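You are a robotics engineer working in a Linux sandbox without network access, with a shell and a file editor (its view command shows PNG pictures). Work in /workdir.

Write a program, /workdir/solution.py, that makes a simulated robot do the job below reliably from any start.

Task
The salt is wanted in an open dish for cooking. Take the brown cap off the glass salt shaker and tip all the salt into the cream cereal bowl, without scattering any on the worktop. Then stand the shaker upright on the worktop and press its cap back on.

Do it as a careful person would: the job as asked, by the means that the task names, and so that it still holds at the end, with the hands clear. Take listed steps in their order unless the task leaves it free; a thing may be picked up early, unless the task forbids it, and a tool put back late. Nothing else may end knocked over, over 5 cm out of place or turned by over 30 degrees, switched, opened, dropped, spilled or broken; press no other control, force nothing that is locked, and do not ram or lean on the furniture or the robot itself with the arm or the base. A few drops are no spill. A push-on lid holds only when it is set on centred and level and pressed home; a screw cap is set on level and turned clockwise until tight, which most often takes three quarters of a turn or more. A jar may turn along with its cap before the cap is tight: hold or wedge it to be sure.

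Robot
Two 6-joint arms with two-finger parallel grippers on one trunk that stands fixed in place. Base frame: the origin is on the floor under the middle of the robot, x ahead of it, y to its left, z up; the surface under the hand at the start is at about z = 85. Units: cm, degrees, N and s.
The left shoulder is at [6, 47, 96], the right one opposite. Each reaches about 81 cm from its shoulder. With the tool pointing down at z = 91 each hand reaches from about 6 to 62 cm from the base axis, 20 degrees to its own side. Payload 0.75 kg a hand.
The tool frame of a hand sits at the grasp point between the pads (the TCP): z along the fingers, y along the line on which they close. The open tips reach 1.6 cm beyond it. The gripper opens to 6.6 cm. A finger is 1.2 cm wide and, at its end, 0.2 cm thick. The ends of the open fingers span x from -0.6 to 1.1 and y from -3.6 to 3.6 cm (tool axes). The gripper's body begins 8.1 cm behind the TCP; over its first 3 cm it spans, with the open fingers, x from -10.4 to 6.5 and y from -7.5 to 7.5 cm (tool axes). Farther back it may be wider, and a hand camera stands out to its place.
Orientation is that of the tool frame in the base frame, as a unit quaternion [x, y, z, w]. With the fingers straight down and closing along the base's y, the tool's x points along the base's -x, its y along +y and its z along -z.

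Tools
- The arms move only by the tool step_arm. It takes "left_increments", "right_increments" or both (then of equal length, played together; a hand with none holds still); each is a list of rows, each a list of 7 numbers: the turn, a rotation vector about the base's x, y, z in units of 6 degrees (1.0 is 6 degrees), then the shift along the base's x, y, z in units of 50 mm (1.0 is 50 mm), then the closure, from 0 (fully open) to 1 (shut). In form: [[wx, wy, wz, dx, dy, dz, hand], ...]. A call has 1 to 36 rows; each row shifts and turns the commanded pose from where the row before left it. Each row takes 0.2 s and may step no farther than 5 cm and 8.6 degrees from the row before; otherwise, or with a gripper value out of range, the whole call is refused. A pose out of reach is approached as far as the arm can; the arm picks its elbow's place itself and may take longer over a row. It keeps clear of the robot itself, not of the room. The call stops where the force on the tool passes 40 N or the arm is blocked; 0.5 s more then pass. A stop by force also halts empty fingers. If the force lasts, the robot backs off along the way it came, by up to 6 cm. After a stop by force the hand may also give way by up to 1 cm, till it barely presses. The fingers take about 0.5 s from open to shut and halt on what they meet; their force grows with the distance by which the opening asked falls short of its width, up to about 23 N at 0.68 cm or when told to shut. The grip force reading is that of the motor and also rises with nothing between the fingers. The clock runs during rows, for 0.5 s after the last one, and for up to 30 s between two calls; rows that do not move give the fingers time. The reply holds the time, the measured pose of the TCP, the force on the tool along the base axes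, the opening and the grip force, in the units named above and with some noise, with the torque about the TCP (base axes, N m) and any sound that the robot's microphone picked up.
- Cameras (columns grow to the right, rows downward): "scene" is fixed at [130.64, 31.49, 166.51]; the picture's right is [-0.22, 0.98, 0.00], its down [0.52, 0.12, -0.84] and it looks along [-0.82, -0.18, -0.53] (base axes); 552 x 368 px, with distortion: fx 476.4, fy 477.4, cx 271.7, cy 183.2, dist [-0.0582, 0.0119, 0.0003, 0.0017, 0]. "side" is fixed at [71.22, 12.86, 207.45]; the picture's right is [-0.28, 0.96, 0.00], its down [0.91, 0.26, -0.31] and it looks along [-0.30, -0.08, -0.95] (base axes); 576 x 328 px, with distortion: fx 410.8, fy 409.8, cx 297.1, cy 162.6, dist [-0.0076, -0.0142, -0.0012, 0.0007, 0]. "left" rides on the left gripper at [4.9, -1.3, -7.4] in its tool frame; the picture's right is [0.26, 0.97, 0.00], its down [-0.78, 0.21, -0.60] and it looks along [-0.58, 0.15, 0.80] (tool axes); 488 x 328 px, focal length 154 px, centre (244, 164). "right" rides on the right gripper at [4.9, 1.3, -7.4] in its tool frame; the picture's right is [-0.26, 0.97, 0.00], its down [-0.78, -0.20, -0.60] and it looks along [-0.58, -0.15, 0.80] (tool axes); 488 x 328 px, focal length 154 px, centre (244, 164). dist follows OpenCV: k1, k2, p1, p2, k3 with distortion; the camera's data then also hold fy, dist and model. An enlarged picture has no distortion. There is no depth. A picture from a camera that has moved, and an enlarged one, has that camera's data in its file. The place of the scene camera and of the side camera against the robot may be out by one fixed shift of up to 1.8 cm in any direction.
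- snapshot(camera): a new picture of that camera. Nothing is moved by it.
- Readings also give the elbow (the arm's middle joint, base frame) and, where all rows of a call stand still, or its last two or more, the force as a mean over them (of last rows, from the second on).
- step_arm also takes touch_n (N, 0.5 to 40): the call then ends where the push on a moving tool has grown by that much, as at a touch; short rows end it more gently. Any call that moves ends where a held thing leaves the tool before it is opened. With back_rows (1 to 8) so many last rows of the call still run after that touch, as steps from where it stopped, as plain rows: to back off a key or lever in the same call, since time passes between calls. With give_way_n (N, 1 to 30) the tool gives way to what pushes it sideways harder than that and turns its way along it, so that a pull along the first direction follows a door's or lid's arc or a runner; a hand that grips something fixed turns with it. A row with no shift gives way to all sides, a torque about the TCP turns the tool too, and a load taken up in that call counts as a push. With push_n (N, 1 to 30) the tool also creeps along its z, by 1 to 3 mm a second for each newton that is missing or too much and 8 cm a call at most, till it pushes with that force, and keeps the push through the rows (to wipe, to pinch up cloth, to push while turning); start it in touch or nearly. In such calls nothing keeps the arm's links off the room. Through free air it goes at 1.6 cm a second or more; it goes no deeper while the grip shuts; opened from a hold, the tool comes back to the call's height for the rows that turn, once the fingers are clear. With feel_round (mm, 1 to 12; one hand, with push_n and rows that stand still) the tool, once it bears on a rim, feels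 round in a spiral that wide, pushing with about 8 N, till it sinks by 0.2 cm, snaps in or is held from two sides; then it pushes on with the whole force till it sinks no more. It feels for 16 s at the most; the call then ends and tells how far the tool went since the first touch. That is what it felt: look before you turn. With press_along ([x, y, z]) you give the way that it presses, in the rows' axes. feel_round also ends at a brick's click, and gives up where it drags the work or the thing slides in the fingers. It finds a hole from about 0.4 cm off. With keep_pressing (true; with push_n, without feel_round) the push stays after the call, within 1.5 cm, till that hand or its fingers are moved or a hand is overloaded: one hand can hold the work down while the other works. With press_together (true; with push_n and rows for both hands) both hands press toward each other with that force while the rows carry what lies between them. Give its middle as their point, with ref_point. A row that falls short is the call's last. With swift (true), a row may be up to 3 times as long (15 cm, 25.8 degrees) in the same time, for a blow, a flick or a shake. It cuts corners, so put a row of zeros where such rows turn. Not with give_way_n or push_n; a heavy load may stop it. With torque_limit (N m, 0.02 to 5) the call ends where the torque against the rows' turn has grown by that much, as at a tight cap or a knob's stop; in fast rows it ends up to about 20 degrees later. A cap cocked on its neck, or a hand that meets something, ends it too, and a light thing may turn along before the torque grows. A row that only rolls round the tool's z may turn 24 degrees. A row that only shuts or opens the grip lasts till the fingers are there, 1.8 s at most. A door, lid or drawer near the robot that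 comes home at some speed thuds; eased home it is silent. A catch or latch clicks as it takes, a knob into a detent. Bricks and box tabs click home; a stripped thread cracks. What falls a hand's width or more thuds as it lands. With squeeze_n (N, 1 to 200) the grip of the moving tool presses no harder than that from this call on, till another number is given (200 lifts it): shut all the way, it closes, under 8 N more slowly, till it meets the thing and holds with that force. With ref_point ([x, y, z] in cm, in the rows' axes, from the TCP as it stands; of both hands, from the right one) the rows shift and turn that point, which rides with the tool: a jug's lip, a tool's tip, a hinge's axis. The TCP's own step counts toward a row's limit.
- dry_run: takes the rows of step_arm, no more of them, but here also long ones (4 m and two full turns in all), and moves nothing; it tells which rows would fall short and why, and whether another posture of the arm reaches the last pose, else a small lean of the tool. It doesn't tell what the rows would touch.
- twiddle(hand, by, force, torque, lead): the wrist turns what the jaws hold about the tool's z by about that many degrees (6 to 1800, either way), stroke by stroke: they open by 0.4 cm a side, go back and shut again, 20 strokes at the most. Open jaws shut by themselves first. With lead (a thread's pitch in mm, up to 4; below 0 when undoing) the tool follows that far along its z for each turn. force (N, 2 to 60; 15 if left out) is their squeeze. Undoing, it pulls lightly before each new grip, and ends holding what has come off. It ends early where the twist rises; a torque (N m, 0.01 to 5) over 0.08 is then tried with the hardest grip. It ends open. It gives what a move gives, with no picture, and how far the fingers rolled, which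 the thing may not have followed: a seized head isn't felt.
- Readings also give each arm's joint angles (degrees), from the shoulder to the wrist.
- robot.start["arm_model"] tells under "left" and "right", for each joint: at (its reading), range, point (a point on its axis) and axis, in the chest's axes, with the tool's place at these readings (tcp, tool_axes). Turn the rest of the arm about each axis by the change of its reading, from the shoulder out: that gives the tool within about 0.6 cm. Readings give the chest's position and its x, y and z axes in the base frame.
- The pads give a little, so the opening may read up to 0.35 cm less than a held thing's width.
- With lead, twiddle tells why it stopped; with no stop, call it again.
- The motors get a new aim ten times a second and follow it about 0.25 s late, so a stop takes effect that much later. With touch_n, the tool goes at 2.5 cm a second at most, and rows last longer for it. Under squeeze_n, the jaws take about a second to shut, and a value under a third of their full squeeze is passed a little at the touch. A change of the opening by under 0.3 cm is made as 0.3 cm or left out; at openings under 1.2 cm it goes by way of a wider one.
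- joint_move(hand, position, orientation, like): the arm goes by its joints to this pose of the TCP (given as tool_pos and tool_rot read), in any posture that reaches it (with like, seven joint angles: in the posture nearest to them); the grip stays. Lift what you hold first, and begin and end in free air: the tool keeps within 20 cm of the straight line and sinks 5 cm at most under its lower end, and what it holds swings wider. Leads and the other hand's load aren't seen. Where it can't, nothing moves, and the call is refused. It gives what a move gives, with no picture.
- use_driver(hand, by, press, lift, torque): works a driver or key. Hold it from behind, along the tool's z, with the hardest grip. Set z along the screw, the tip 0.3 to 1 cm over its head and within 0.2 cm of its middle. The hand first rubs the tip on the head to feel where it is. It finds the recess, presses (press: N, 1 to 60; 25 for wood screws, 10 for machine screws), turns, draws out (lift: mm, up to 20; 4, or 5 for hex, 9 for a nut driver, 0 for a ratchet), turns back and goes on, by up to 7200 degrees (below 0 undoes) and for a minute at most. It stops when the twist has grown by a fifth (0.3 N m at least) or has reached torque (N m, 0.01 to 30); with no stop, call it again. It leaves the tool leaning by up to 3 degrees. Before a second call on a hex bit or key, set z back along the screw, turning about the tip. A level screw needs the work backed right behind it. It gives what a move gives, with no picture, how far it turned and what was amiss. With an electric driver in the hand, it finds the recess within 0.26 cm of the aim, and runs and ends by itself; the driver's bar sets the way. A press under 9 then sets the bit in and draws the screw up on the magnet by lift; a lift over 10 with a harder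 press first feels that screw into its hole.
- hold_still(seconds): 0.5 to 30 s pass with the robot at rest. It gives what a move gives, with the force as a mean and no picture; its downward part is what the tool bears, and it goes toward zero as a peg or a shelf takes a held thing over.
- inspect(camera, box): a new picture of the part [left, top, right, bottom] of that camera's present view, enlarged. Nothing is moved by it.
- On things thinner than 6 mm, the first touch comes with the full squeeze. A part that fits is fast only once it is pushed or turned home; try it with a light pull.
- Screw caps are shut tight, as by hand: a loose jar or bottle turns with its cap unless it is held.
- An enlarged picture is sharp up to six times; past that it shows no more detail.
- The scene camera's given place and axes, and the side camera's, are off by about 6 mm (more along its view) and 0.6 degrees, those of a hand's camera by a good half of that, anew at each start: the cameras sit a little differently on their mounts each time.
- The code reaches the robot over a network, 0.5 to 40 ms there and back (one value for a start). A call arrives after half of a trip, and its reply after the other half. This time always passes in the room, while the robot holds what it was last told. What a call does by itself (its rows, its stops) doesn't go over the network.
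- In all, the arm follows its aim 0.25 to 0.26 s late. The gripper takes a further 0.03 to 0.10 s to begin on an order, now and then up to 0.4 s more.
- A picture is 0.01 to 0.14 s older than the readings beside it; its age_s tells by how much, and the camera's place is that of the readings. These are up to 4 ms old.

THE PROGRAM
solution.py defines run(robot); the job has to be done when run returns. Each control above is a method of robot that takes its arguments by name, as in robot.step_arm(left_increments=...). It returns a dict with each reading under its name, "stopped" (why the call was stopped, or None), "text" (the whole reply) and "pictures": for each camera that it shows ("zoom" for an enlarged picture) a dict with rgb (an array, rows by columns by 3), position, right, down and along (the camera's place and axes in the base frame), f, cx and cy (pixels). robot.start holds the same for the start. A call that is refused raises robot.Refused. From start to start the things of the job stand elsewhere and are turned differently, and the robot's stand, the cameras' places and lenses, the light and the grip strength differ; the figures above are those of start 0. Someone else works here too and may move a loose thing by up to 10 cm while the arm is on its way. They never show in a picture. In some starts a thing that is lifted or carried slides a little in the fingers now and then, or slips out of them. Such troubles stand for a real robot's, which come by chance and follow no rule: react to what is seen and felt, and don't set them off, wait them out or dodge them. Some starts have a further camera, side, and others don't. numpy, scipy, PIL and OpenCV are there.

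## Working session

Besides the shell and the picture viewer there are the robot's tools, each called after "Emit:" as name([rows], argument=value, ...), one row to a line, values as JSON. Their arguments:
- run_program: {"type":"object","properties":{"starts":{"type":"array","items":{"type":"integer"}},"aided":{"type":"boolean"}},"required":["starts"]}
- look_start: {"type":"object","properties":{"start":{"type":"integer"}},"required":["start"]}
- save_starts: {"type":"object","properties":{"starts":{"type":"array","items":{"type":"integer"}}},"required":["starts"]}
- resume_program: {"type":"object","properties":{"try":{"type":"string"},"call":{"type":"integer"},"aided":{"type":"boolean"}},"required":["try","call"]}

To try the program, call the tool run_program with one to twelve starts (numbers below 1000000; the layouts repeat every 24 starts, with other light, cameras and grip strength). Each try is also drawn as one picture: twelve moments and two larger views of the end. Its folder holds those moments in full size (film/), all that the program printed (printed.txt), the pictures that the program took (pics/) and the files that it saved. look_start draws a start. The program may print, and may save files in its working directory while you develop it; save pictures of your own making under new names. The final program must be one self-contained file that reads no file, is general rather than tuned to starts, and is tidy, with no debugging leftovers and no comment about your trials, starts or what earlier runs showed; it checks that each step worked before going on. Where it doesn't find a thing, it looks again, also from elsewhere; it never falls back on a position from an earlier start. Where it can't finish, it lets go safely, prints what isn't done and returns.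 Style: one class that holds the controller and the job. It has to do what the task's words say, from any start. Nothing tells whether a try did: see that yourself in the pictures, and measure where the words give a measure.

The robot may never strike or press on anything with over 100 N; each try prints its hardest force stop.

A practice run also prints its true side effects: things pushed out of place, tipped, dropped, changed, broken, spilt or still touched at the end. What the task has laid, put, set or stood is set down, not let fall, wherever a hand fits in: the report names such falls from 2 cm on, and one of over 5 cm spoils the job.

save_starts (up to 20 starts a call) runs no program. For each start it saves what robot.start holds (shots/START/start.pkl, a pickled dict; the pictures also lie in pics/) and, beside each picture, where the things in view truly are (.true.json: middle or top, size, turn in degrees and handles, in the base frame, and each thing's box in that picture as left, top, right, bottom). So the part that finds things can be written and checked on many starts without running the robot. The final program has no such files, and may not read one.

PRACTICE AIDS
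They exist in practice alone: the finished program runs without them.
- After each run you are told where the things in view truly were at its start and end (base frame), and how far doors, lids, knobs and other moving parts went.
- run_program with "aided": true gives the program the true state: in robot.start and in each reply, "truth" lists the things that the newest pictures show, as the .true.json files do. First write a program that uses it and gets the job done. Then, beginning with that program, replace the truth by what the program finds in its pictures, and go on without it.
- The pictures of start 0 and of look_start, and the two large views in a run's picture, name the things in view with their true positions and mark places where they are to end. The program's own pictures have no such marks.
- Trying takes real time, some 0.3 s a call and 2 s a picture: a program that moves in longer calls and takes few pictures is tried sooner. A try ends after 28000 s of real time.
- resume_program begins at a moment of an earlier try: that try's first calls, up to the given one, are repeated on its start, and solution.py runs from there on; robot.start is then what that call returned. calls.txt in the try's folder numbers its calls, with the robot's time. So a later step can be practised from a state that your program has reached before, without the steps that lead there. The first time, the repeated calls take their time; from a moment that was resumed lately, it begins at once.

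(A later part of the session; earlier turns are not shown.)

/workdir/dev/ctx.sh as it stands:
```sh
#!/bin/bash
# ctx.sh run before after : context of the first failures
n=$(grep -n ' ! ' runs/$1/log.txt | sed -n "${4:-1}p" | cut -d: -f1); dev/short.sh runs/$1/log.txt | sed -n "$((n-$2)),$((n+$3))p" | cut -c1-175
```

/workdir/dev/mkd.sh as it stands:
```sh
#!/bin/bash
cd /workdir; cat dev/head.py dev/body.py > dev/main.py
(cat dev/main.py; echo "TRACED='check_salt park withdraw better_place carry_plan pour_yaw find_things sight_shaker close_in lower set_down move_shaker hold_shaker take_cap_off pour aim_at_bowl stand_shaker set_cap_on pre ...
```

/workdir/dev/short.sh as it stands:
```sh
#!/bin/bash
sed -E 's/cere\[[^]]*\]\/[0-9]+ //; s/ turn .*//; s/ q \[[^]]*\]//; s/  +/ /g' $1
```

Emit:
run_program(starts=[0,1,8,17,18,22,2,12], aided=true)

```text
start 0: the program ran to its end; ended at 264 s after 346 calls; force stops 0; side effects: none; picture: runs/031_start0/film.png
truly, at the start (base frame, cm): salt shaker middle [50.5, -4.8, 90.2], turned 1.0 degrees; cereal bowl middle [42.5, -18.7, 88.4], turned -103.0 degrees; middle worktop top [60.0, -11.0, 85.0], turned -90.0 degrees; lid middle [50.5, -4.8, 96.0], turned 1.0 degrees; right ring button middle [39.0, 44.0, 85.7], slid to -0.0 (shut 0.0, open 0.2); right minus key middle [39.0, 39.8, 85.7], slid to -0.0 (shut 0.0, open 0.2); right plus key middle [39.0, 35.6, 85.7], slid to -0.0 (shut 0.0, open 0.2); left plus key middle [39.0, 67.6, 85.7], slid to -0.0 (shut 0.0, open 0.2); left minus key middle [39.0, 71.8, 85.7], slid to -0.0 (shut 0.0, open 0.2); left ring button middle [39.0, 76.0, 85.7], slid to -0.0 (shut 0.0, open 0.2); lid middle [39.5, 88.4, 106.8], turned -18.0 degrees
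truly, at the end (base frame, cm): salt shaker middle [44.3, 1.7, 90.2], turned -1.0 degrees; cereal bowl middle [42.5, -18.7, 88.4], turned -103.0 degrees; middle worktop top [60.0, -11.0, 85.0], turned -90.0 degrees; right ring button middle [39.0, 44.0, 85.7], slid to -0.0 (shut 0.0, open 0.2); right minus key middle [39.0, 39.8, 85.7], slid to -0.0 (shut 0.0, open 0.2); right plus key middle [39.0, 35.6, 85.7], slid to -0.0 (shut 0.0, open 0.2); left plus key middle [39.0, 67.6, 85.7], slid to -0.0 (shut 0.0, open 0.2); lid middle [44.3, 1.7, 96.0], turned 20.0 degrees; left minus key middle [39.0, 71.8, 85.7], slid to -0.0 (shut 0.0, open 0.2)
truly, parts that move: right ring button slides from 0 (shut) to 2 (open) mm: -0 at the start, -0 to -0 on the way, -0 at the end; right minus key slides from 0 (shut) to 2 (open) mm: -0 at the start, -0 to -0 on the way, -0 at the end; right plus key slides from 0 (shut) to 2 (open) mm: -0 at the start, -0 to -0 on the way, -0 at the end; left plus key slides from 0 (shut) to 2 (open) mm: -0 at the start, -0 to -0 on the way, -0 at the end; left minus key slides from 0 (shut) to 2 (open) mm: -0 at the start, -0 to -0 on the way, -0 at the end; left ring button slides from 0 (shut) to 2 (open) mm: -0 at the start, -0 to -0 on the way, -0 at the end; cutlery drawer slides from 0 (shut) to 400 (open) mm: 0 at the start, 0 to 0 on the way, 0 at the end; grill control flap turns from 0 (shut) to 42 (open) degrees: -0 at the start, -0 to -0 on the way, -0 at the end
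Setback: the right camera does not show what the hand holds
Setback: stopped in row 1 (right hand): the held thing left the tool; the commanded pose is now the measured one
(-9,+1):0.2/22 (-6,-8):0.4/23 (+3,-8):0.2/13 (+5,-1):0.5/22 (+5,+7):1.3/33 (-3,+8):0.2/11

start 1: the program ran to its end; ended at 247 s after 333 calls; force stops 0; side effects: none; picture: runs/031_start1/film.png
truly, at the start (base frame, cm): salt shaker middle [52.0, 10.7, 90.2], turned -95.0 degrees; cereal bowl middle [47.5, -2.1, 88.4], turned -81.0 degrees; middle worktop top [60.0, 9.0, 85.0], turned -90.0 degrees; lid middle [52.0, 10.7, 96.0], turned -95.0 degrees
truly, at the end (base frame, cm): salt shaker middle [43.7, 17.1, 90.2], turned -93.0 degrees; cereal bowl middle [47.5, -2.1, 88.4], turned -81.0 degrees; middle worktop top [60.0, 9.0, 85.0], turned -90.0 degrees; right plus key middle [39.0, 55.6, 85.7], slid to -0.0 (shut 0.0, open 0.2); right minus key middle [39.0, 59.8, 85.7], slid to -0.0 (shut 0.0, open 0.2); lid middle [43.7, 17.1, 96.0], turned -76.0 degrees; right ring button middle [39.0, 64.0, 85.7], slid to -0.0 (shut 0.0, open 0.2)
truly, parts that move: right plus key slides from 0 (shut) to 2 (open) mm: -0 at the start, -0 to -0 on the way, -0 at the end; right minus key slides from 0 (shut) to 2 (open) mm: -0 at the start, -0 to -0 on the way, -0 at the end; right ring button slides from 0 (shut) to 2 (open) mm: -0 at the start, -0 to -0 on the way, -0 at the end; cutlery drawer slides from 0 (shut) to 400 (open) mm: 0 at the start, 0 to 0 on the way, 0 at the end; grill control flap turns from 0 (shut) to 42 (open) degrees: -0 at the start, -0 to -0 on the way, -0 at the end
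(-0,-7):how the shaker/33 (+8,-5):how the shaker/37 (+7,+3):2.4/28 (+0,+9):0.6/11 (-8,+5):0.3/11 (-8,-4):3.4/22

start 8: the program ran to its end; ended at 261 s after 333 calls; force stops 0; side effects: none; picture: runs/031_start8/film.png
truly, at the start (base frame, cm): salt shaker middle [59.1, -1.6, 90.2], turned -100.0 degrees; cereal bowl middle [42.5, -10.3, 88.4], turned -47.0 degrees; middle worktop top [60.0, -11.0, 85.0], turned -90.0 degrees; lid middle [59.1, -1.6, 96.0], turned -100.0 degrees; right plus key middle [39.0, 35.6, 85.7], slid to -0.0 (shut 0.0, open 0.2); right minus key middle [39.0, 39.8, 85.7], slid to -0.0 (shut 0.0, open 0.2)
truly, at the end (base frame, cm): salt shaker middle [42.7, 10.7, 90.2], turned -112.0 degrees; cereal bowl middle [42.5, -10.3, 88.4], turned -47.0 degrees; middle worktop top [60.0, -11.0, 85.0], turned -90.0 degrees; right plus key middle [39.0, 35.6, 85.7], slid to -0.0 (shut 0.0, open 0.2); lid middle [42.7, 10.7, 96.0], turned -95.0 degrees
truly, parts that move: right plus key slides from 0 (shut) to 2 (open) mm: -0 at the start, -0 to -0 on the way, -0 at the end; right minus key slides from 0 (shut) to 2 (open) mm: -0 at the start, -0 to -0 on the way, -0 at the end; right ring button slides from 0 (shut) to 2 (open) mm: -0 at the start, -0 to -0 on the way, -0 at the end; left plus key slides from 0 (shut) to 2 (open) mm: -0 at the start, -0 to -0 on the way, -0 at the end; left minus key slides from 0 (shut) to 2 (open) mm: -0 at the start, -0 to -0 on the way, -0 at the end; cutlery drawer slides from 0 (shut) to 400 (open) mm: 0 at the start, 0 to 0 on the way, 0 at the end; grill control flap turns from 0 (shut) to 42 (open) degrees: -0 at the start, -0 to -0 on the way, -0 at the end
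Setback: stopped in row 6 (right hand): the held thing left the tool; the commanded pose is now the measured one
(-9,+2):0.3/22 (-5,-6):0.4/22 (+3,-9):0.4/22 (+7,-1):0.2/6 (+6,+7):1.0/11 (-3,+7):0.0/11

start 17: the program ran to its end; ended at 194 s after 255 calls; force stops 0; side effects: none; picture: runs/031_start17/film.png
truly, at the start (base frame, cm): salt shaker middle [47.0, 10.3, 90.2], turned 4.0 degrees; cereal bowl middle [51.1, -15.8, 88.4], turned -35.0 degrees; middle worktop top [60.0, -1.0, 85.0], turned -90.0 degrees; lid middle [47.0, 10.3, 96.0], turned 4.0 degrees
truly, at the end (base frame, cm): salt shaker middle [48.5, 9.9, 90.2], turned 4.0 degrees; cereal bowl middle [51.1, -15.8, 88.4], turned -35.0 degrees; middle worktop top [60.0, -1.0, 85.0], turned -90.0 degrees
truly, parts that move: cutlery drawer slides from 0 (shut) to 400 (open) mm: 0 at the start, 0 to 0 on the way, 0 at the end; right plus key slides from 0 (shut) to 2 (open) mm: -0 at the start, -0 to -0 on the way, -0 at the end; right minus key slides from 0 (shut) to 2 (open) mm: -0 at the start, -0 to -0 on the way, -0 at the end; right ring button slides from 0 (shut) to 2 (open) mm: -0 at the start, -0 to -0 on the way, -0 at the end; grill control flap turns from 0 (shut) to 42 (open) degrees: -0 at the start, -0 to -0 on the way, -0 at the end
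(-2,-6):1.3/22 (+4,-6):1.3/6 (+10,+1):how the shaker/33 (+2,+4):1.1/6 (-6,+7):1.8/11 (-6,-1):1.5/22

start 18: the program ran to its end; ended at 232 s after 303 calls; force stops 0; side effects: none; picture: runs/031_start18/film.png
truly, at the start (base frame, cm): salt shaker middle [66.3, 9.9, 90.2], turned 109.0 degrees; cereal bowl middle [43.7, -9.6, 88.4], turned 66.0 degrees; middle worktop top [65.0, 4.0, 85.0], turned -90.0 degrees; dish rack middle [66.8, -44.9, 97.4], turned -90.0 degrees; lid middle [66.3, 9.9, 96.0], turned 109.0 degrees
truly, at the end (base frame, cm): salt shaker middle [42.6, 11.0, 90.2], turned 120.0 degrees; cereal bowl middle [43.7, -9.6, 88.4], turned 66.0 degrees; middle worktop top [65.0, 4.0, 85.0], turned -90.0 degrees; right minus key middle [44.0, 54.8, 85.7], slid to -0.0 (shut 0.0, open 0.2); right ring button middle [44.0, 59.0, 85.7], slid to -0.0 (shut 0.0, open 0.2); lid middle [42.6, 11.0, 96.0], turned 134.0 degrees
truly, parts that move: right plus key slides from 0 (shut) to 2 (open) mm: -0 at the start, -0 to -0 on the way, -0 at the end; right minus key slides from 0 (shut) to 2 (open) mm: -0 at the start, -0 to -0 on the way, -0 at the end; right ring button slides from 0 (shut) to 2 (open) mm: -0 at the start, -0 to -0 on the way, -0 at the end; cutlery drawer slides from 0 (shut) to 400 (open) mm: 0 at the start, 0 to 0 on the way, 0 at the end
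(+6,+7):0.3/11 (-3,+8):0.3/11 (-7,+1):0.3/22 (-6,-7):0.4/22 (+2,-5):0.3/6 (+7,-1):0.4/11

start 22: the program ran to its end; ended at 236 s after 296 calls; force stops 0; side effects: none; picture: runs/031_start22/film.png
truly, at the start (base frame, cm): salt shaker middle [64.6, 9.1, 90.2], turned -91.0 degrees; cereal bowl middle [54.3, -6.3, 88.4], turned -141.0 degrees; middle worktop top [60.0, -1.0, 85.0], turned -90.0 degrees; lid middle [64.6, 9.1, 96.0], turned -91.0 degrees; right plus key middle [39.0, 45.6, 85.7], slid to -0.0 (shut 0.0, open 0.2)
truly, at the end (base frame, cm): salt shaker middle [47.6, 11.2, 90.2], turned -107.0 degrees; cereal bowl middle [54.3, -6.3, 88.4], turned -141.0 degrees; middle worktop top [60.0, -1.0, 85.0], turned -90.0 degrees; right plus key middle [39.0, 45.6, 85.7], slid to -0.0 (shut 0.0, open 0.2); right minus key middle [39.0, 49.8, 85.7], slid to -0.0 (shut 0.0, open 0.2); right ring button middle [39.0, 54.0, 85.7], slid to -0.0 (shut 0.0, open 0.2); lid middle [47.6, 11.2, 96.0], turned -89.0 degrees
truly, parts that move: right plus key slides from 0 (shut) to 2 (open) mm: -0 at the start, -0 to -0 on the way, -0 at the end; right minus key slides from 0 (shut) to 2 (open) mm: -0 at the start, -0 to -0 on the way, -0 at the end; right ring button slides from 0 (shut) to 2 (open) mm: -0 at the start, -0 to -0 on the way, -0 at the end; cutlery drawer slides from 0 (shut) to 400 (open) mm: 0 at the start, 0 to 0 on the way, 0 at the end; grill control flap turns from 0 (shut) to 42 (open) degrees: -0 at the start, -0 to -0 on the way, -0 at the end
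(+4,-5):0.3/6 (+9,+1):how the shaker/33 (+2,+5):0.2/6 (-3,+4):1.2/6 (-7,-1):0.3/22 (-2,-4):0.3/6

start 2: the program ran to its end; ended at 231 s after 299 calls; force stops 0; side effects: none; picture: runs/031_start2/film.png
truly, at the start (base frame, cm): salt shaker middle [46.0, 15.9, 90.2], turned -16.0 degrees; cereal bowl middle [40.7, -16.2, 88.4], turned -29.0 degrees; middle worktop top [60.0, -1.0, 85.0], turned -90.0 degrees; lid middle [46.0, 15.9, 96.0], turned -16.0 degrees; dish rack middle [61.8, -49.9, 97.4], turned -90.0 degrees; drip tray middle [61.1, -53.5, 88.4], turned -90.0 degrees; right plus key middle [39.0, 45.6, 85.7], slid to -0.0 (shut 0.0, open 0.2)
truly, at the end (base frame, cm): salt shaker middle [41.8, 13.4, 90.2], turned -20.0 degrees; cereal bowl middle [40.7, -16.2, 88.4], turned -29.0 degrees; middle worktop top [60.0, -1.0, 85.0], turned -90.0 degrees; right plus key middle [39.0, 45.6, 85.7], slid to -0.0 (shut 0.0, open 0.2); right minus key middle [39.0, 49.8, 85.7], slid to -0.0 (shut 0.0, open 0.2); right ring button middle [39.0, 54.0, 85.7], slid to -0.0 (shut 0.0, open 0.2); lid middle [41.8, 13.4, 96.0], turned -35.0 degrees
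truly, parts that move: right plus key slides from 0 (shut) to 2 (open) mm: -0 at the start, -0 to -0 on the way, -0 at the end; right minus key slides from 0 (shut) to 2 (open) mm: -0 at the start, -0 to -0 on the way, -0 at the end; right ring button slides from 0 (shut) to 2 (open) mm: -0 at the start, -0 to -0 on the way, -0 at the end; grill control flap turns from 0 (shut) to 42 (open) degrees: -0 at the start, -0 to -0 on the way, -0 at the end; cutlery drawer slides from 0 (shut) to 400 (open) mm: 0 at the start, 0 to 0 on the way, 0 at the end
(+10,-2):0.7/11 (+6,+7):1.8/11 (-1,+4):0.5/17 (-5,+1):0.4/22 (-6,-6):0.4/22 (+2,-6):0.5/11

start 12: the program ran to its end; ended at 250 s after 326 calls; force stops 0; side effects: none; picture: runs/031_start12/film.png
truly, at the start (base frame, cm): salt shaker middle [46.8, 14.6, 90.2], turned -28.0 degrees; cereal bowl middle [42.2, -6.1, 88.4], turned -79.0 degrees; middle worktop top [60.0, 9.0, 85.0], turned -90.0 degrees; lid middle [46.8, 14.6, 96.0], turned -28.0 degrees; dish rack middle [61.8, -39.9, 97.4], turned -90.0 degrees; drip tray middle [61.1, -43.5, 88.4], turned -90.0 degrees
truly, at the end (base frame, cm): salt shaker middle [43.1, 17.8, 90.2], turned -30.0 degrees; cereal bowl middle [42.2, -6.1, 88.4], turned -79.0 degrees; middle worktop top [60.0, 9.0, 85.0], turned -90.0 degrees; right plus key middle [39.0, 55.6, 85.7], slid to -0.0 (shut 0.0, open 0.2); lid middle [43.1, 17.8, 96.0], turned -8.0 degrees; right minus key middle [39.0, 59.8, 85.7], slid to -0.0 (shut 0.0, open 0.2); right ring button middle [39.0, 64.0, 85.7], slid to -0.0 (shut 0.0, open 0.2)
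truly, parts that move: right plus key slides from 0 (shut) to 2 (open) mm: -0 at the start, -0 to -0 on the way, -0 at the end; right minus key slides from 0 (shut) to 2 (open) mm: -0 at the start, -0 to -0 on the way, -0 at the end; right ring button slides from 0 (shut) to 2 (open) mm: -0 at the start, -0 to -0 on the way, -0 at the end; cutlery drawer slides from 0 (shut) to 400 (open) mm: 0 at the start, 0 to 0 on the way, 0 at the end; grill control flap turns from 0 (shut) to 42 (open) degrees: -0 at the start, -0 to -0 on the way, -0 at the end
(+6,+6):1.1/35 (-2,+9):0.7/11 (-6,+2):0.4/11 (-5,-4):0.6/22 (+2,-9):0.4/11 (+7,-2):how the shaker/35
```

```bash
cd /workdir; dev/ctx.sh 031_start0 22 22 | sed 's/lid\[.*//'; echo; dev/ctx.sh 031_start8 4 30 | sed 's/lid\[.*//'
```

```text
 75.0 #93 step l n=2 [42.74 2.6 97.26] F [-16. 12. 1.] w 4.96
 76.0 #95 FIT27 capped_shape [42.67 2.33 96.17] [-1. -1.3] d [-0.02 0.08 0.02] q 0.73 | salt[42.6, 2.5, 90.2]/0 
 76.0 #96 step l n=5 [42.87 2.53 97.25] F [-13. 9. 1.] w 3.52
 77.8 #97 step l n=12 [ 42.95 2.27 102.34] F [-1. -0. -8.] w 3.52 heard: pop
 80.7 #99 FIT28 cap_shape [ 42.9 2.05 101.31] [ 0.3 -0.1] d [ 0.15 -0.02 0.05] q 0.61 | salt[42.7, 2.5, 90.2]/0 
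 80.7 > keep_cap_aside
 80.7 #100 step l n=6 [ 46.53 12.73 103. ] F [20. -9. -1.] w 3.52
 82.5 #102 FIT29 open_shape [42.41 3.21 96.58] [-1.9 1.6] d [ 0.05 -0. -0.06] q 0.69 | salt[42.7, 2.5, 90.2]/0 
 82.5 > pour
 82.5 #103 step r n=7 [ 42.17 2.99 101.74] F [ 0. 2. -11.] w 2.98
 84.6 #104 step r n=1 [ 42.26 3.15 102.58] F [ 0. 3. -10.] w 2.98
 85.3 #106 FIT30 open_shape [ 42.44 3.65 105.48] [ 0.8 -1.8] d [ 0.04 0.36 -0.5 ] q 0.29 | salt[42.6, 2.7, 96.1]/0 
 85.3 #107 FIT31 open_shape [ 42.44 3.79 105.16] [-11.8 8.2] d [ 0.04 0.5 -0.81] q 0.26 | salt[42.6, 2.8, 92.9]/2 
 85.3 #107 FIT32 open_shape [ 42.2 7.32 106.62] [ 2.6 -1.5] d [0.57 2.02 0.16] q 0.30 | salt[42.6, 2.8, 92.9]/2 
 85.3 #107 FIT33 open_shape [ 40.74 6.43 108.95] [ 3.8 -0.9] d [-0.62 2.25 1.26] q 0.37 | salt[42.6, 2.8, 92.9]/2 
 85.3 #107 FIT34 open_shape [ 41.45 3.36 107.52] [-6.1 -7.4] d [-0.25 0.81 -0.41] q 0.32 | salt[42.6, 2.8, 92.9]/2 
 85.3 #107 FIT35 open_shape [ 41.44 3.38 107.48] [-6. -7.1] d [-1.01 2.03 0.46] q 0.30 | salt[42.6, 2.8, 92.9]/2 
 85.3 #107 FIT36 open_shape [ 43.6 0.64 105.22] [5.6 0.2] d [ 0.42 -0.64 -0.28] q 0.22 | salt[42.6, 2.8, 92.9]/2 
 85.3 #107 FIT37 open_shape [ 44.44 3.81 103.3 ] [-3.9 -2. ] d [ 0.99 1.41 -0.96] q 0.33 | salt[42.6, 2.8, 92.9]/2 
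 85.3 #107 FIT38 open_shape [ 43.51 3.33 101.71] [-2.5 -1.2] d [ 0.39 -0.71 -2.32] q 0.56 | salt[42.6, 2.8, 92.9]/2 
 85.3 #107 FIT39 open_shape [ 41.65 5.19 105.42] [-3.2 6.5] d [-0.71 -0.04 0.48] q 0.24 | salt[42.6, 2.8, 92.9]/2 
 85.3 #108 FIT40 open_shape [ 43.56 3.34 101.86] [-0.9 -1.9] d [0.05 0.02 0.15] q 0.26 | salt[43.4, 2.1, 90.2]/0 
 85.3 ! pour RuntimeError('the right camera does not show what the hand holds')
 85.3 > recover
 85.3 > keep_cap_aside
 85.3 #109 step l n=1 [ 46.39 12.79 103. ] F [-2. 1. -1.] w 3.52 stopped in row 1 (right hand): the held thing left the tool; the commanded pose is now the measured one
 87.0 ! keep_cap_aside RuntimeError('stopped in row 1 (right hand): the held thing left the tool; the commanded pose is now the measured one')
 87.0 ! recover RuntimeError('stopped in row 1 (right hand): the held thing left the tool; the commanded pose is now the measured one')
 87.0 > recover
 87.0 > keep_cap_aside
 87.0 #110 step l n=1 [ 46.35 12.53 101.95] F [-17. 8. 0.] w 3.52
 87.7 > let_go right
 87.7 > withdraw right
 87.7 #111 step r n=5 [ 42.29 3.08 103.08] F [-2. -4. -0.] w 5.95
 89.6 #112 step r n=6 [ 34.06 -0.14 104.7 ] F [ 6. 15. -3.] w 5.95
 91.3 > park right
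 91.3 #113 step r n=28 [ 25.32 -25.89 119.48] F [ 0. 2. -6.] w 5.95
 97.5 #114 step r n=1 [ 24.83 -26.15 118.15] F [ 8. 10. 12.] w 5.95
 98.2 > sight_shaker right
 98.2 #115 step r n=19 [ 34.37 -0.37 102.36] F [-2. -5. 2.] w 5.95
 102.5 #116 step r n=1 [ 34.92 0.19 103.8 ] F [-1. -4. -6.] w 5.95
 103.3 #118 FIT41 open_shape [43.79 2.22 96.45] [-1.1 2.4] d [ 1.59 -0.95 -0.19] q 0.82 | salt[43.4, 2.1, 90.2]/0 
 103.3 = sight_shaker (array([43.79, 2.22, 96.45]), array([-0.02, 0.04, 1. ]))
 103.3 > close_in right (7.5, 12.0, 6.6) [43.79 2.22 96.45] [-0.02 0.04 1. ]
 103.3 #119 step r n=5 [ 34.98 0.24 104.05] F [-2. -5. -5.] w 6.56

 91.8 #111 step l n=6 [ 46.28 21.01 101.87] F [-18. 3. -1.] w 3.5
 93.6 #113 FIT28 open_shape [41.28 12.35 96.17] [-2. 1.2] d [-0.1 -0.11 -0.07] q 0.68 | salt[41.9, 11.4, 90.2]/0 
 93.6 > pour
 93.6 #114 step r n=7 [ 41.25 12.42 100.19] F [-2. -5. -1.] w 0.0 stopped in row 6 (right hand): the held thing left the tool; the commanded pose is now the measured one
 95.9 ! pour RuntimeError('stopped in row 6 (right hand): the held thing left the tool; the commanded pose is now the measured one')
 95.9 > recover
 95.9 > keep_cap_aside
 95.9 #115 step l n=1 [ 46.16 20.65 101.82] F [-8. 2. 1.] w 3.5
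 96.6 > let_go right
 96.6 > withdraw right
 96.6 #116 step r n=5 [ 41.25 12.41 100.19] F [-2. -5. -2.] w 6.02
 98.5 #117 step r n=7 [ 33.17 8.15 106.86] F [ 6. 20. -1.] w 6.02
 100.4 > park right
 100.4 #118 step r n=27 [ 25.31 -26.06 119.75] F [ -2. -0. -11.] w 6.02
 106.3 #119 step r n=1 [ 24.88 -26.2 118.23] F [ 9. 12. 13.] w 6.02
 107.0 > sight_shaker right
 107.0 #120 step r n=20 [ 34.57 7.39 101.91] F [ -6. -19. -3.] w 6.02
 111.7 #121 step r n=2 [ 34.69 7.67 103.72] F [ 1. -2. -9.] w 6.02
 112.7 #123 FIT29 open_shape [42.2 11.97 96.14] [-1.6 1.6] d [ 1.04 -0.48 -0.11] q 0.79 | salt[41.8, 11.3, 90.2]/0 
 112.7 = sight_shaker (array([42.2 , 11.97, 96.14]), array([-0.03, 0.03, 1. ]))
 112.7 > close_in right (7.5, 12.0, 6.6) [42.2 11.97 96.14] [-0.03 0.03 1. ]
 112.7 #124 step r n=5 [ 34.75 7.68 103.94] F [ 3. 4. -5.] w 6.6
 114.5 #125 step r n=10 [37.33 8.83 95.82] F [ -2. -10. 4.] w 6.6
 117.0 #127 FIT30 open_shape [41.41 12.42 96.19] [-2.1 1.1] d [-0.8 0.45 0.05] q 0.63 | salt[41.8, 11.3, 90.2]/0 
 117.0 #128 step r n=3 [38.77 10.71 92.95] F [ -8. -19. 3.] w 6.6
 118.3 #129 step r n=1 [39.02 10.84 93.16] F [ -7. -20. 4.] w 6.6
 119.0 #131 FIT31 open_shape [41.17 12.4 96.25] [-2.2 1.4] d [-0.24 -0.02 0.06] q 0.69 | salt[41.8, 11.3, 90.2]/0 
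 119.0 #132 step r n=2 [40.93 12.05 92.57] F [ -9. -21. 4.] w 6.6
 120.0 #133 step r n=1 [41.01 12.26 92.63] F [ -4. -10. -3.] w 6.6
 120.7 #134 step r n=1 [40.95 12.18 92.55] F [ 8. 20. -6.] w 6.6
 121.5 #136 FIT32 open_shape [41.19 12.22 96.06] [-1.8 1.4] d [ 0.03 -0.18 -0.18] q 0.75 | salt[41.8, 11.3, 90.2]/0 
 121.5 #137 step r n=1 [40.95 11.96 92.08] F [ 8. 23. -9.] w 6.6
 122.3 #138 step r n=1 [40.96 11.86 92.31] F [ 4. 12. -7.] w 6.6
 123.0 #139 step r n=1 [41. 11.89 92.55] F [-1. -2. -7.] w 6.6
 123.7 #141 FIT33 open_shape [41.15 12.26 96.18] [-2.2 1. ] d [-0.04 0.04 0.12] q 0.80 | salt[41.8, 11.3, 90.2]/0 
```

```bash
cd /workdir; sed -i 's/^VIEWPOINTS = .*/VIEWPOINTS = [(0, 0), (8, 6), (5, -7), (-6, 0)]/' dev/head.py; dev/mkd.sh; cp dev/main.py dev/main_v4.py; awk 'length>120{print FILENAME":"FNR": "length}' dev/head.py dev/body.py; cat > dev/sum.sh <<'EOF'
#!/bin/bash
# per-try summary: snap, min qualities of accepted fits, hook depth
for r in runs/$1_*; do echo "$(basename $r) snap=$(grep -c 'heard: snap' $r/log.txt) setbacks=$(grep -c Setback $r/printed.txt) fits=$(grep -c FIT $r/log.txt) maxF=$(grep -o 'F \[[^]]*\]' $r/log.txt | tr -d 'F[]' | awk '{f=sqrt($1*$1+$2*$2+$3*$3); if(f>m)m=f}END{printf "%.0f",m}')"; done
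EOF
chmod +x dev/sum.sh; dev/sum.sh 031
```

```text
dev/head.py:222: 121
dev/head.py:340: 121
dev/body.py:31: 123
dev/body.py:52: 122
dev/body.py:126: 129
dev/body.py:168: 128
dev/body.py:170: 127
dev/body.py:525: 121
dev/body.py:611: 123
031_start0 snap=1 setbacks=2 fits=239 maxF=30
031_start1 snap=1 setbacks=0 fits=258 maxF=37
031_start12 snap=1 setbacks=0 fits=242 maxF=34
031_start17 snap=1 setbacks=0 fits=194 maxF=35
031_start18 snap=1 setbacks=0 fits=203 maxF=32
031_start2 snap=1 setbacks=0 fits=203 maxF=35
031_start22 snap=1 setbacks=0 fits=211 maxF=38
031_start8 snap=1 setbacks=1 fits=192 maxF=33
```

Emit:
run_program(starts=[40,41,42,43,44,45,46,47,48,49,50,51])

```text
start 40: the program ran to its end; ended at 148 s after 165 calls; force stops 0; side effects: none; picture: runs/032_start40/film.png
truly, at the start (base frame, cm): salt shaker middle [49.3, 10.8, 90.2], turned -102.0 degrees; cereal bowl middle [56.2, -13.5, 88.4], turned 28.0 degrees; middle worktop top [60.0, -1.0, 85.0], turned -90.0 degrees; lid middle [49.3, 10.8, 96.0], turned -102.0 degrees
truly, at the end (base frame, cm): salt shaker middle [50.3, 10.8, 90.2], turned -100.0 degrees; cereal bowl middle [56.2, -13.5, 88.4], turned 28.0 degrees; middle worktop top [60.0, -1.0, 85.0], turned -90.0 degrees; right plus key middle [39.0, 45.6, 85.7], slid to -0.0 (shut 0.0, open 0.2)
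truly, parts that move: right plus key slides from 0 (shut) to 2 (open) mm: -0 at the start, -0 to -0 on the way, -0 at the end; right minus key slides from 0 (shut) to 2 (open) mm: -0 at the start, -0 to -0 on the way, -0 at the end; right ring button slides from 0 (shut) to 2 (open) mm: -0 at the start, -0 to -0 on the way, -0 at the end; cutlery drawer slides from 0 (shut) to 400 (open) mm: 0 at the start, 0 to 0 on the way, 0 at the end; grill control flap turns from 0 (shut) to 42 (open) degrees: -0 at the start, -0 to -0 on the way, -0 at the end

start 41: the program ran to its end; ended at 142 s after 143 calls; force stops 0; side effects: none; picture: runs/032_start41/film.png
truly, at the start (base frame, cm): salt shaker middle [47.0, 10.3, 90.2], turned 4.0 degrees; cereal bowl middle [51.1, -15.8, 88.4], turned -35.0 degrees; middle worktop top [60.0, -1.0, 85.0], turned -90.0 degrees; lid middle [47.0, 10.3, 96.0], turned 4.0 degrees
truly, at the end (base frame, cm): salt shaker middle [48.3, 10.0, 90.2], turned 2.0 degrees; cereal bowl middle [51.1, -15.8, 88.4], turned -35.0 degrees; middle worktop top [60.0, -1.0, 85.0], turned -90.0 degrees; right plus key middle [39.0, 45.6, 85.7], slid to -0.0 (shut 0.0, open 0.2); right minus key middle [39.0, 49.8, 85.7], slid to -0.0 (shut 0.0, open 0.2); right ring button middle [39.0, 54.0, 85.7], slid to -0.0 (shut 0.0, open 0.2); lid middle [48.3, 10.0, 96.0], turned 32.0 degrees
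truly, parts that move: right plus key slides from 0 (shut) to 2 (open) mm: -0 at the start, -0 to -0 on the way, -0 at the end; right minus key slides from 0 (shut) to 2 (open) mm: -0 at the start, -0 to -0 on the way, -0 at the end; right ring button slides from 0 (shut) to 2 (open) mm: -0 at the start, -0 to -0 on the way, -0 at the end; cutlery drawer slides from 0 (shut) to 400 (open) mm: 0 at the start, 0 to 0 on the way, 0 at the end; grill control flap turns from 0 (shut) to 42 (open) degrees: -0 at the start, -0 to -0 on the way, -0 at the end

start 42: the program ran to its end; ended at 185 s after 196 calls; force stops 0; side effects: none; picture: runs/032_start42/film.png
truly, at the start (base frame, cm): salt shaker middle [66.3, 9.9, 90.2], turned 109.0 degrees; cereal bowl middle [43.7, -9.6, 88.4], turned 66.0 degrees; middle worktop top [65.0, 4.0, 85.0], turned -90.0 degrees; right ring button middle [44.0, 59.0, 85.7], slid to -0.0 (shut 0.0, open 0.2); right minus key middle [44.0, 54.8, 85.7], slid to -0.0 (shut 0.0, open 0.2); right plus key middle [44.0, 50.6, 85.7], slid to -0.0 (shut 0.0, open 0.2); left plus key middle [44.0, 82.6, 85.7], slid to -0.0 (shut 0.0, open 0.2)
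truly, at the end (base frame, cm): salt shaker middle [43.5, 11.9, 90.2], turned 114.0 degrees; cereal bowl middle [43.7, -9.6, 88.4], turned 66.0 degrees; middle worktop top [65.0, 4.0, 85.0], turned -90.0 degrees; right plus key middle [44.0, 50.6, 85.7], slid to -0.0 (shut 0.0, open 0.2); right minus key middle [44.0, 54.8, 85.7], slid to -0.0 (shut 0.0, open 0.2); right ring button middle [44.0, 59.0, 85.7], slid to -0.0 (shut 0.0, open 0.2); lid middle [43.5, 11.9, 96.0], turned 130.0 degrees
truly, parts that move: right ring button slides from 0 (shut) to 2 (open) mm: -0 at the start, -0 to -0 on the way, -0 at the end; right minus key slides from 0 (shut) to 2 (open) mm: -0 at the start, -0 to -0 on the way, -0 at the end; right plus key slides from 0 (shut) to 2 (open) mm: -0 at the start, -0 to -0 on the way, -0 at the end; left plus key slides from 0 (shut) to 2 (open) mm: -0 at the start, -0 to -0 on the way, -0 at the end; cutlery drawer slides from 0 (shut) to 400 (open) mm: 0 at the start, 0 to 0 on the way, 0 at the end; grill control flap turns from 0 (shut) to 42 (open) degrees: -0 at the start, -0 to -0 on the way, -0 at the end

start 43: the program ran to its end; ended at 138 s after 143 calls; force stops 0; side effects: none; picture: runs/032_start43/film.png
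truly, at the start (base frame, cm): salt shaker middle [48.2, -2.0, 90.2], turned -83.0 degrees; cereal bowl middle [60.9, -16.9, 88.4], turned 96.0 degrees; middle worktop top [60.0, -11.0, 85.0], turned -90.0 degrees; right ring button middle [39.0, 44.0, 85.7], slid to -0.0 (shut 0.0, open 0.2); right minus key middle [39.0, 39.8, 85.7], slid to -0.0 (shut 0.0, open 0.2); lid middle [48.2, -2.0, 96.0], turned -83.0 degrees; right plus key middle [39.0, 35.6, 85.7], slid to -0.0 (shut 0.0, open 0.2); left plus key middle [39.0, 67.6, 85.7], slid to -0.0 (shut 0.0, open 0.2); left minus key middle [39.0, 71.8, 85.7], slid to -0.0 (shut 0.0, open 0.2); left ring button middle [39.0, 76.0, 85.7], slid to -0.0 (shut 0.0, open 0.2)
truly, at the end (base frame, cm): salt shaker middle [49.1, -2.0, 90.2], turned -79.0 degrees; cereal bowl middle [60.9, -16.9, 88.4], turned 96.0 degrees; middle worktop top [60.0, -11.0, 85.0], turned -90.0 degrees; right ring button middle [39.0, 44.0, 85.7], slid to -0.0 (shut 0.0, open 0.2); right minus key middle [39.0, 39.8, 85.7], slid to -0.0 (shut 0.0, open 0.2); right plus key middle [39.0, 35.6, 85.7], slid to -0.0 (shut 0.0, open 0.2); left plus key middle [39.0, 67.6, 85.7], slid to -0.0 (shut 0.0, open 0.2); lid middle [49.1, -2.0, 96.0], turned -59.0 degrees; left minus key middle [39.0, 71.8, 85.7], slid to -0.0 (shut 0.0, open 0.2)
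truly, parts that move: right ring button slides from 0 (shut) to 2 (open) mm: -0 at the start, -0 to -0 on the way, -0 at the end; right minus key slides from 0 (shut) to 2 (open) mm: -0 at the start, -0 to -0 on the way, -0 at the end; right plus key slides from 0 (shut) to 2 (open) mm: -0 at the start, -0 to -0 on the way, -0 at the end; left plus key slides from 0 (shut) to 2 (open) mm: -0 at the start, -0 to -0 on the way, -0 at the end; left minus key slides from 0 (shut) to 2 (open) mm: -0 at the start, -0 to -0 on the way, -0 at the end; left ring button slides from 0 (shut) to 2 (open) mm: -0 at the start, -0 to -0 on the way, -0 at the end; cutlery drawer slides from 0 (shut) to 400 (open) mm: 0 at the start, 0 to 0 on the way, 0 at the end; grill control flap turns from 0 (shut) to 42 (open) degrees: -0 at the start, -0 to -0 on the way, -0 at the end

start 44: the program ran to its end; ended at 191 s after 199 calls; force stops 0; side effects: none; picture: runs/032_start44/film.png
truly, at the start (base frame, cm): salt shaker middle [45.3, -2.2, 90.2], turned -99.0 degrees; cereal bowl middle [41.2, -30.9, 88.4], turned -173.0 degrees; middle worktop top [65.0, -16.0, 85.0], turned -90.0 degrees; lid middle [45.3, -2.2, 96.0], turned -99.0 degrees; right ring button middle [44.0, 39.0, 85.7], slid to -0.0 (shut 0.0, open 0.2); right minus key middle [44.0, 34.8, 85.7], slid to -0.0 (shut 0.0, open 0.2); left plus key middle [44.0, 62.6, 85.7], slid to -0.0 (shut 0.0, open 0.2); right plus key middle [44.0, 30.6, 85.7], slid to -0.0 (shut 0.0, open 0.2); lid middle [49.1, 83.4, 106.8], turned -18.0 degrees
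truly, at the end (base frame, cm): salt shaker middle [46.3, 0.0, 90.2], turned -88.0 degrees; cereal bowl middle [41.2, -30.9, 88.4], turned -173.0 degrees; middle worktop top [65.0, -16.0, 85.0], turned -90.0 degrees; right minus key middle [44.0, 34.8, 85.7], slid to -0.0 (shut 0.0, open 0.2); right plus key middle [44.0, 30.6, 85.7], slid to -0.0 (shut 0.0, open 0.2); lid middle [46.3, 0.0, 96.0], turned -119.0 degrees
truly, parts that move: right ring button slides from 0 (shut) to 2 (open) mm: -0 at the start, -0 to -0 on the way, -0 at the end; right minus key slides from 0 (shut) to 2 (open) mm: -0 at the start, -0 to -0 on the way, -0 at the end; left plus key slides from 0 (shut) to 2 (open) mm: -0 at the start, -0 to -0 on the way, -0 at the end; right plus key slides from 0 (shut) to 2 (open) mm: -0 at the start, -0 to -0 on the way, -0 at the end; cutlery drawer slides from 0 (shut) to 400 (open) mm: 0 at the start, 0 to 0 on the way, 0 at the end; grill control flap turns from 0 (shut) to 42 (open) degrees: -0 at the start, -0 to -0 on the way, -0 at the end
Setback: the cap has caught on the rim
Setback: the cap has caught on the rim

start 45: the program ran to its end; ended at 185 s after 189 calls; force stops 0; side effects: none; picture: runs/032_start45/film.png
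truly, at the start (base frame, cm): salt shaker middle [33.6, 12.3, 90.2], turned -164.0 degrees; cereal bowl middle [59.3, -13.9, 88.4], turned 167.0 degrees; middle worktop top [60.0, -1.0, 85.0], turned -90.0 degrees; lid middle [33.6, 12.3, 96.0], turned -164.0 degrees
truly, at the end (base frame, cm): salt shaker middle [42.4, 2.8, 90.2], turned -178.0 degrees; cereal bowl middle [59.3, -13.9, 88.4], turned 167.0 degrees; middle worktop top [60.0, -1.0, 85.0], turned -90.0 degrees; right plus key middle [39.0, 45.6, 85.7], slid to -0.0 (shut 0.0, open 0.2); right minus key middle [39.0, 49.8, 85.7], slid to -0.0 (shut 0.0, open 0.2); lid middle [42.4, 2.8, 96.0], turned -120.0 degrees
truly, parts that move: right plus key slides from 0 (shut) to 2 (open) mm: -0 at the start, -0 to -0 on the way, -0 at the end; right minus key slides from 0 (shut) to 2 (open) mm: -0 at the start, -0 to -0 on the way, -0 at the end; right ring button slides from 0 (shut) to 2 (open) mm: -0 at the start, -0 to -0 on the way, -0 at the end; hob power button slides from 0 (shut) to 2 (open) mm: -0 at the start, -0 to -0 on the way, -0 at the end; cutlery drawer slides from 0 (shut) to 400 (open) mm: 0 at the start, 0 to 0 on the way, 0 at the end; grill control flap turns from 0 (shut) to 42 (open) degrees: -0 at the start, -0 to -0 on the way, -0 at the end
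Setback: stopped in row 7 (right hand): the held thing left the tool; the commanded pose is now the measured one

start 46: the program ran to its end; ended at 189 s after 196 calls; force stops 0; side effects: none; picture: runs/032_start46/film.png
truly, at the start (base frame, cm): salt shaker middle [64.6, 9.1, 90.2], turned -91.0 degrees; cereal bowl middle [54.3, -6.3, 88.4], turned -141.0 degrees; middle worktop top [60.0, -1.0, 85.0], turned -90.0 degrees; dish rack middle [61.8, -49.9, 97.4], turned -90.0 degrees; drip tray middle [61.1, -53.5, 88.4], turned -90.0 degrees; lid middle [64.6, 9.1, 96.0], turned -91.0 degrees
truly, at the end (base frame, cm): salt shaker middle [46.3, 9.8, 90.2], turned -105.0 degrees; cereal bowl middle [54.3, -6.3, 88.4], turned -141.0 degrees; middle worktop top [60.0, -1.0, 85.0], turned -90.0 degrees; right plus key middle [39.0, 45.6, 85.7], slid to -0.0 (shut 0.0, open 0.2); right minus key middle [39.0, 49.8, 85.7], slid to -0.0 (shut 0.0, open 0.2); lid middle [46.3, 9.8, 96.0], turned -89.0 degrees
truly, parts that move: right plus key slides from 0 (shut) to 2 (open) mm: -0 at the start, -0 to -0 on the way, -0 at the end; right minus key slides from 0 (shut) to 2 (open) mm: -0 at the start, -0 to -0 on the way, -0 at the end; right ring button slides from 0 (shut) to 2 (open) mm: -0 at the start, -0 to -0 on the way, -0 at the end; cutlery drawer slides from 0 (shut) to 400 (open) mm: 0 at the start, 0 to 0 on the way, 0 at the end
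Setback: the left hand is held up

start 47: the program ran to its end; ended at 193 s after 204 calls; force stops 0; side effects: none; picture: runs/032_start47/film.png
truly, at the start (base frame, cm): salt shaker middle [60.2, 9.9, 90.2], turned -117.0 degrees; cereal bowl middle [42.7, -2.3, 88.4], turned -10.0 degrees; middle worktop top [60.0, 9.0, 85.0], turned -90.0 degrees; lid middle [60.2, 9.9, 96.0], turned -117.0 degrees; dish rack middle [61.8, -39.9, 97.4], turned -90.0 degrees; drip tray middle [61.1, -43.5, 88.4], turned -90.0 degrees
truly, at the end (base frame, cm): salt shaker middle [42.0, 19.3, 90.2], turned -137.0 degrees; cereal bowl middle [42.7, -2.3, 88.4], turned -10.0 degrees; middle worktop top [60.0, 9.0, 85.0], turned -90.0 degrees; right plus key middle [39.0, 55.6, 85.7], slid to -0.0 (shut 0.0, open 0.2); lid middle [42.0, 19.3, 96.0], turned -123.0 degrees; right minus key middle [39.0, 59.8, 85.7], slid to -0.0 (shut 0.0, open 0.2); right ring button middle [39.0, 64.0, 85.7], slid to -0.0 (shut 0.0, open 0.2)
truly, parts that move: right plus key slides from 0 (shut) to 2 (open) mm: -0 at the start, -0 to -0 on the way, -0 at the end; right minus key slides from 0 (shut) to 2 (open) mm: -0 at the start, -0 to -0 on the way, -0 at the end; right ring button slides from 0 (shut) to 2 (open) mm: -0 at the start, -0 to -0 on the way, -0 at the end; cutlery drawer slides from 0 (shut) to 400 (open) mm: 0 at the start, 0 to 0 on the way, 0 at the end

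start 48: the program ran to its end; ended at 243 s after 241 calls; force stops 0; side effects: none; picture: runs/032_start48/film.png
truly, at the start (base frame, cm): salt shaker middle [50.5, -4.8, 90.2], turned 1.0 degrees; cereal bowl middle [42.5, -18.7, 88.4], turned -103.0 degrees; middle worktop top [60.0, -11.0, 85.0], turned -90.0 degrees; lid middle [50.5, -4.8, 96.0], turned 1.0 degrees; right ring button middle [39.0, 44.0, 85.7], slid to -0.0 (shut 0.0, open 0.2); right minus key middle [39.0, 39.8, 85.7], slid to -0.0 (shut 0.0, open 0.2); right plus key middle [39.0, 35.6, 85.7], slid to -0.0 (shut 0.0, open 0.2); left plus key middle [39.0, 67.6, 85.7], slid to -0.0 (shut 0.0, open 0.2); left minus key middle [39.0, 71.8, 85.7], slid to -0.0 (shut 0.0, open 0.2); left ring button middle [39.0, 76.0, 85.7], slid to -0.0 (shut 0.0, open 0.2)
truly, at the end (base frame, cm): salt shaker middle [43.4, 2.2, 90.2], turned 15.0 degrees; cereal bowl middle [42.5, -18.7, 88.4], turned -103.0 degrees; middle worktop top [60.0, -11.0, 85.0], turned -90.0 degrees; right ring button middle [39.0, 44.0, 85.7], slid to -0.0 (shut 0.0, open 0.2); right minus key middle [39.0, 39.8, 85.7], slid to -0.0 (shut 0.0, open 0.2); right plus key middle [39.0, 35.6, 85.7], slid to -0.0 (shut 0.0, open 0.2); lid middle [43.4, 2.2, 96.0], turned 40.0 degrees; left plus key middle [39.0, 67.6, 85.7], slid to -0.0 (shut 0.0, open 0.2); left minus key middle [39.0, 71.8, 85.7], slid to -0.0 (shut 0.0, open 0.2)
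truly, parts that move: right ring button slides from 0 (shut) to 2 (open) mm: -0 at the start, -0 to -0 on the way, -0 at the end; right minus key slides from 0 (shut) to 2 (open) mm: -0 at the start, -0 to -0 on the way, -0 at the end; right plus key slides from 0 (shut) to 2 (open) mm: -0 at the start, -0 to -0 on the way, -0 at the end; left plus key slides from 0 (shut) to 2 (open) mm: -0 at the start, -0 to -0 on the way, -0 at the end; left minus key slides from 0 (shut) to 2 (open) mm: -0 at the start, -0 to -0 on the way, -0 at the end; left ring button slides from 0 (shut) to 2 (open) mm: -0 at the start, -0 to -0 on the way, -0 at the end; cutlery drawer slides from 0 (shut) to 400 (open) mm: 0 at the start, 0 to 0 on the way, 0 at the end; grill control flap turns from 0 (shut) to 42 (open) degrees: -0 at the start, -0 to -0 on the way, -0 at the end
Setback: stopped in row 7 (right hand): the held thing left the tool; the commanded pose is now the measured one
Setback: stopped in row 7 (right hand): the held thing left the tool; the commanded pose is now the measured one

start 49: the program ran to its end; ended at 192 s after 211 calls; force stops 0; side effects: none; picture: runs/032_start49/film.png
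truly, at the start (base frame, cm): salt shaker middle [52.0, 10.7, 90.2], turned -95.0 degrees; cereal bowl middle [47.5, -2.1, 88.4], turned -81.0 degrees; middle worktop top [60.0, 9.0, 85.0], turned -90.0 degrees; lid middle [52.0, 10.7, 96.0], turned -95.0 degrees
truly, at the end (base frame, cm): salt shaker middle [42.8, 15.0, 90.2], turned -95.0 degrees; cereal bowl middle [47.5, -2.1, 88.4], turned -81.0 degrees; middle worktop top [60.0, 9.0, 85.0], turned -90.0 degrees; right plus key middle [39.0, 55.6, 85.7], slid to -0.0 (shut 0.0, open 0.2); right minus key middle [39.0, 59.8, 85.7], slid to -0.0 (shut 0.0, open 0.2); right ring button middle [39.0, 64.0, 85.7], slid to -0.0 (shut 0.0, open 0.2); lid middle [42.8, 15.0, 96.0], turned -82.0 degrees
truly, parts that move: right plus key slides from 0 (shut) to 2 (open) mm: -0 at the start, -0 to -0 on the way, -0 at the end; right minus key slides from 0 (shut) to 2 (open) mm: -0 at the start, -0 to -0 on the way, -0 at the end; right ring button slides from 0 (shut) to 2 (open) mm: -0 at the start, -0 to -0 on the way, -0 at the end; cutlery drawer slides from 0 (shut) to 400 (open) mm: 0 at the start, 0 to 0 on the way, 0 at the end; grill control flap turns from 0 (shut) to 42 (open) degrees: -0 at the start, -0 to -0 on the way, -0 at the end

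start 50: the program ran to its end; ended at 152 s after 152 calls; force stops 0; side effects: none; picture: runs/032_start50/film.png
truly, at the start (base frame, cm): salt shaker middle [46.0, 15.9, 90.2], turned -16.0 degrees; cereal bowl middle [40.7, -16.2, 88.4], turned -29.0 degrees; middle worktop top [60.0, -1.0, 85.0], turned -90.0 degrees; lid middle [46.0, 15.9, 96.0], turned -16.0 degrees; dish rack middle [61.8, -49.9, 97.4], turned -90.0 degrees; drip tray middle [61.1, -53.5, 88.4], turned -90.0 degrees
truly, at the end (base frame, cm): salt shaker middle [47.2, 15.1, 90.2], turned -17.0 degrees; cereal bowl middle [40.7, -16.2, 88.4], turned -29.0 degrees; middle worktop top [60.0, -1.0, 85.0], turned -90.0 degrees; right plus key middle [39.0, 45.6, 85.7], slid to -0.0 (shut 0.0, open 0.2); right minus key middle [39.0, 49.8, 85.7], slid to -0.0 (shut 0.0, open 0.2); lid middle [47.2, 15.1, 96.0], turned 5.0 degrees
truly, parts that move: right plus key slides from 0 (shut) to 2 (open) mm: -0 at the start, -0 to -0 on the way, -0 at the end; right minus key slides from 0 (shut) to 2 (open) mm: -0 at the start, -0 to -0 on the way, -0 at the end; right ring button slides from 0 (shut) to 2 (open) mm: -0 at the start, -0 to -0 on the way, -0 at the end; cutlery drawer slides from 0 (shut) to 400 (open) mm: 0 at the start, 0 to 0 on the way, 0 at the end; grill control flap turns from 0 (shut) to 42 (open) degrees: -0 at the start, -0 to -0 on the way, -0 at the end

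start 51: the program ran to its end; ended at 145 s after 153 calls; force stops 0; side effects: none; picture: runs/032_start51/film.png
truly, at the start (base frame, cm): salt shaker middle [46.9, 12.8, 90.2], turned 76.0 degrees; cereal bowl middle [39.0, -9.1, 88.4], turned 107.0 degrees; middle worktop top [60.0, -1.0, 85.0], turned -90.0 degrees; lid middle [46.9, 12.8, 96.0], turned 76.0 degrees; dish rack middle [61.8, -49.9, 97.4], turned -90.0 degrees; drip tray middle [61.1, -53.5, 88.4], turned -90.0 degrees
truly, at the end (base frame, cm): salt shaker middle [47.7, 12.7, 90.2], turned 77.0 degrees; cereal bowl middle [39.0, -9.1, 88.4], turned 107.0 degrees; middle worktop top [60.0, -1.0, 85.0], turned -90.0 degrees; right plus key middle [39.0, 45.6, 85.7], slid to -0.0 (shut 0.0, open 0.2); right minus key middle [39.0, 49.8, 85.7], slid to -0.0 (shut 0.0, open 0.2); right ring button middle [39.0, 54.0, 85.7], slid to -0.0 (shut 0.0, open 0.2); lid middle [47.7, 12.7, 96.0], turned 92.0 degrees
truly, parts that move: right plus key slides from 0 (shut) to 2 (open) mm: -0 at the start, -0 to -0 on the way, -0 at the end; right minus key slides from 0 (shut) to 2 (open) mm: -0 at the start, -0 to -0 on the way, -0 at the end; right ring button slides from 0 (shut) to 2 (open) mm: -0 at the start, -0 to -0 on the way, -0 at the end; cutlery drawer slides from 0 (shut) to 400 (open) mm: 0 at the start, 0 to 0 on the way, 0 at the end; grill control flap turns from 0 (shut) to 42 (open) degrees: -0 at the start, -0 to -0 on the way, -0 at the end
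```

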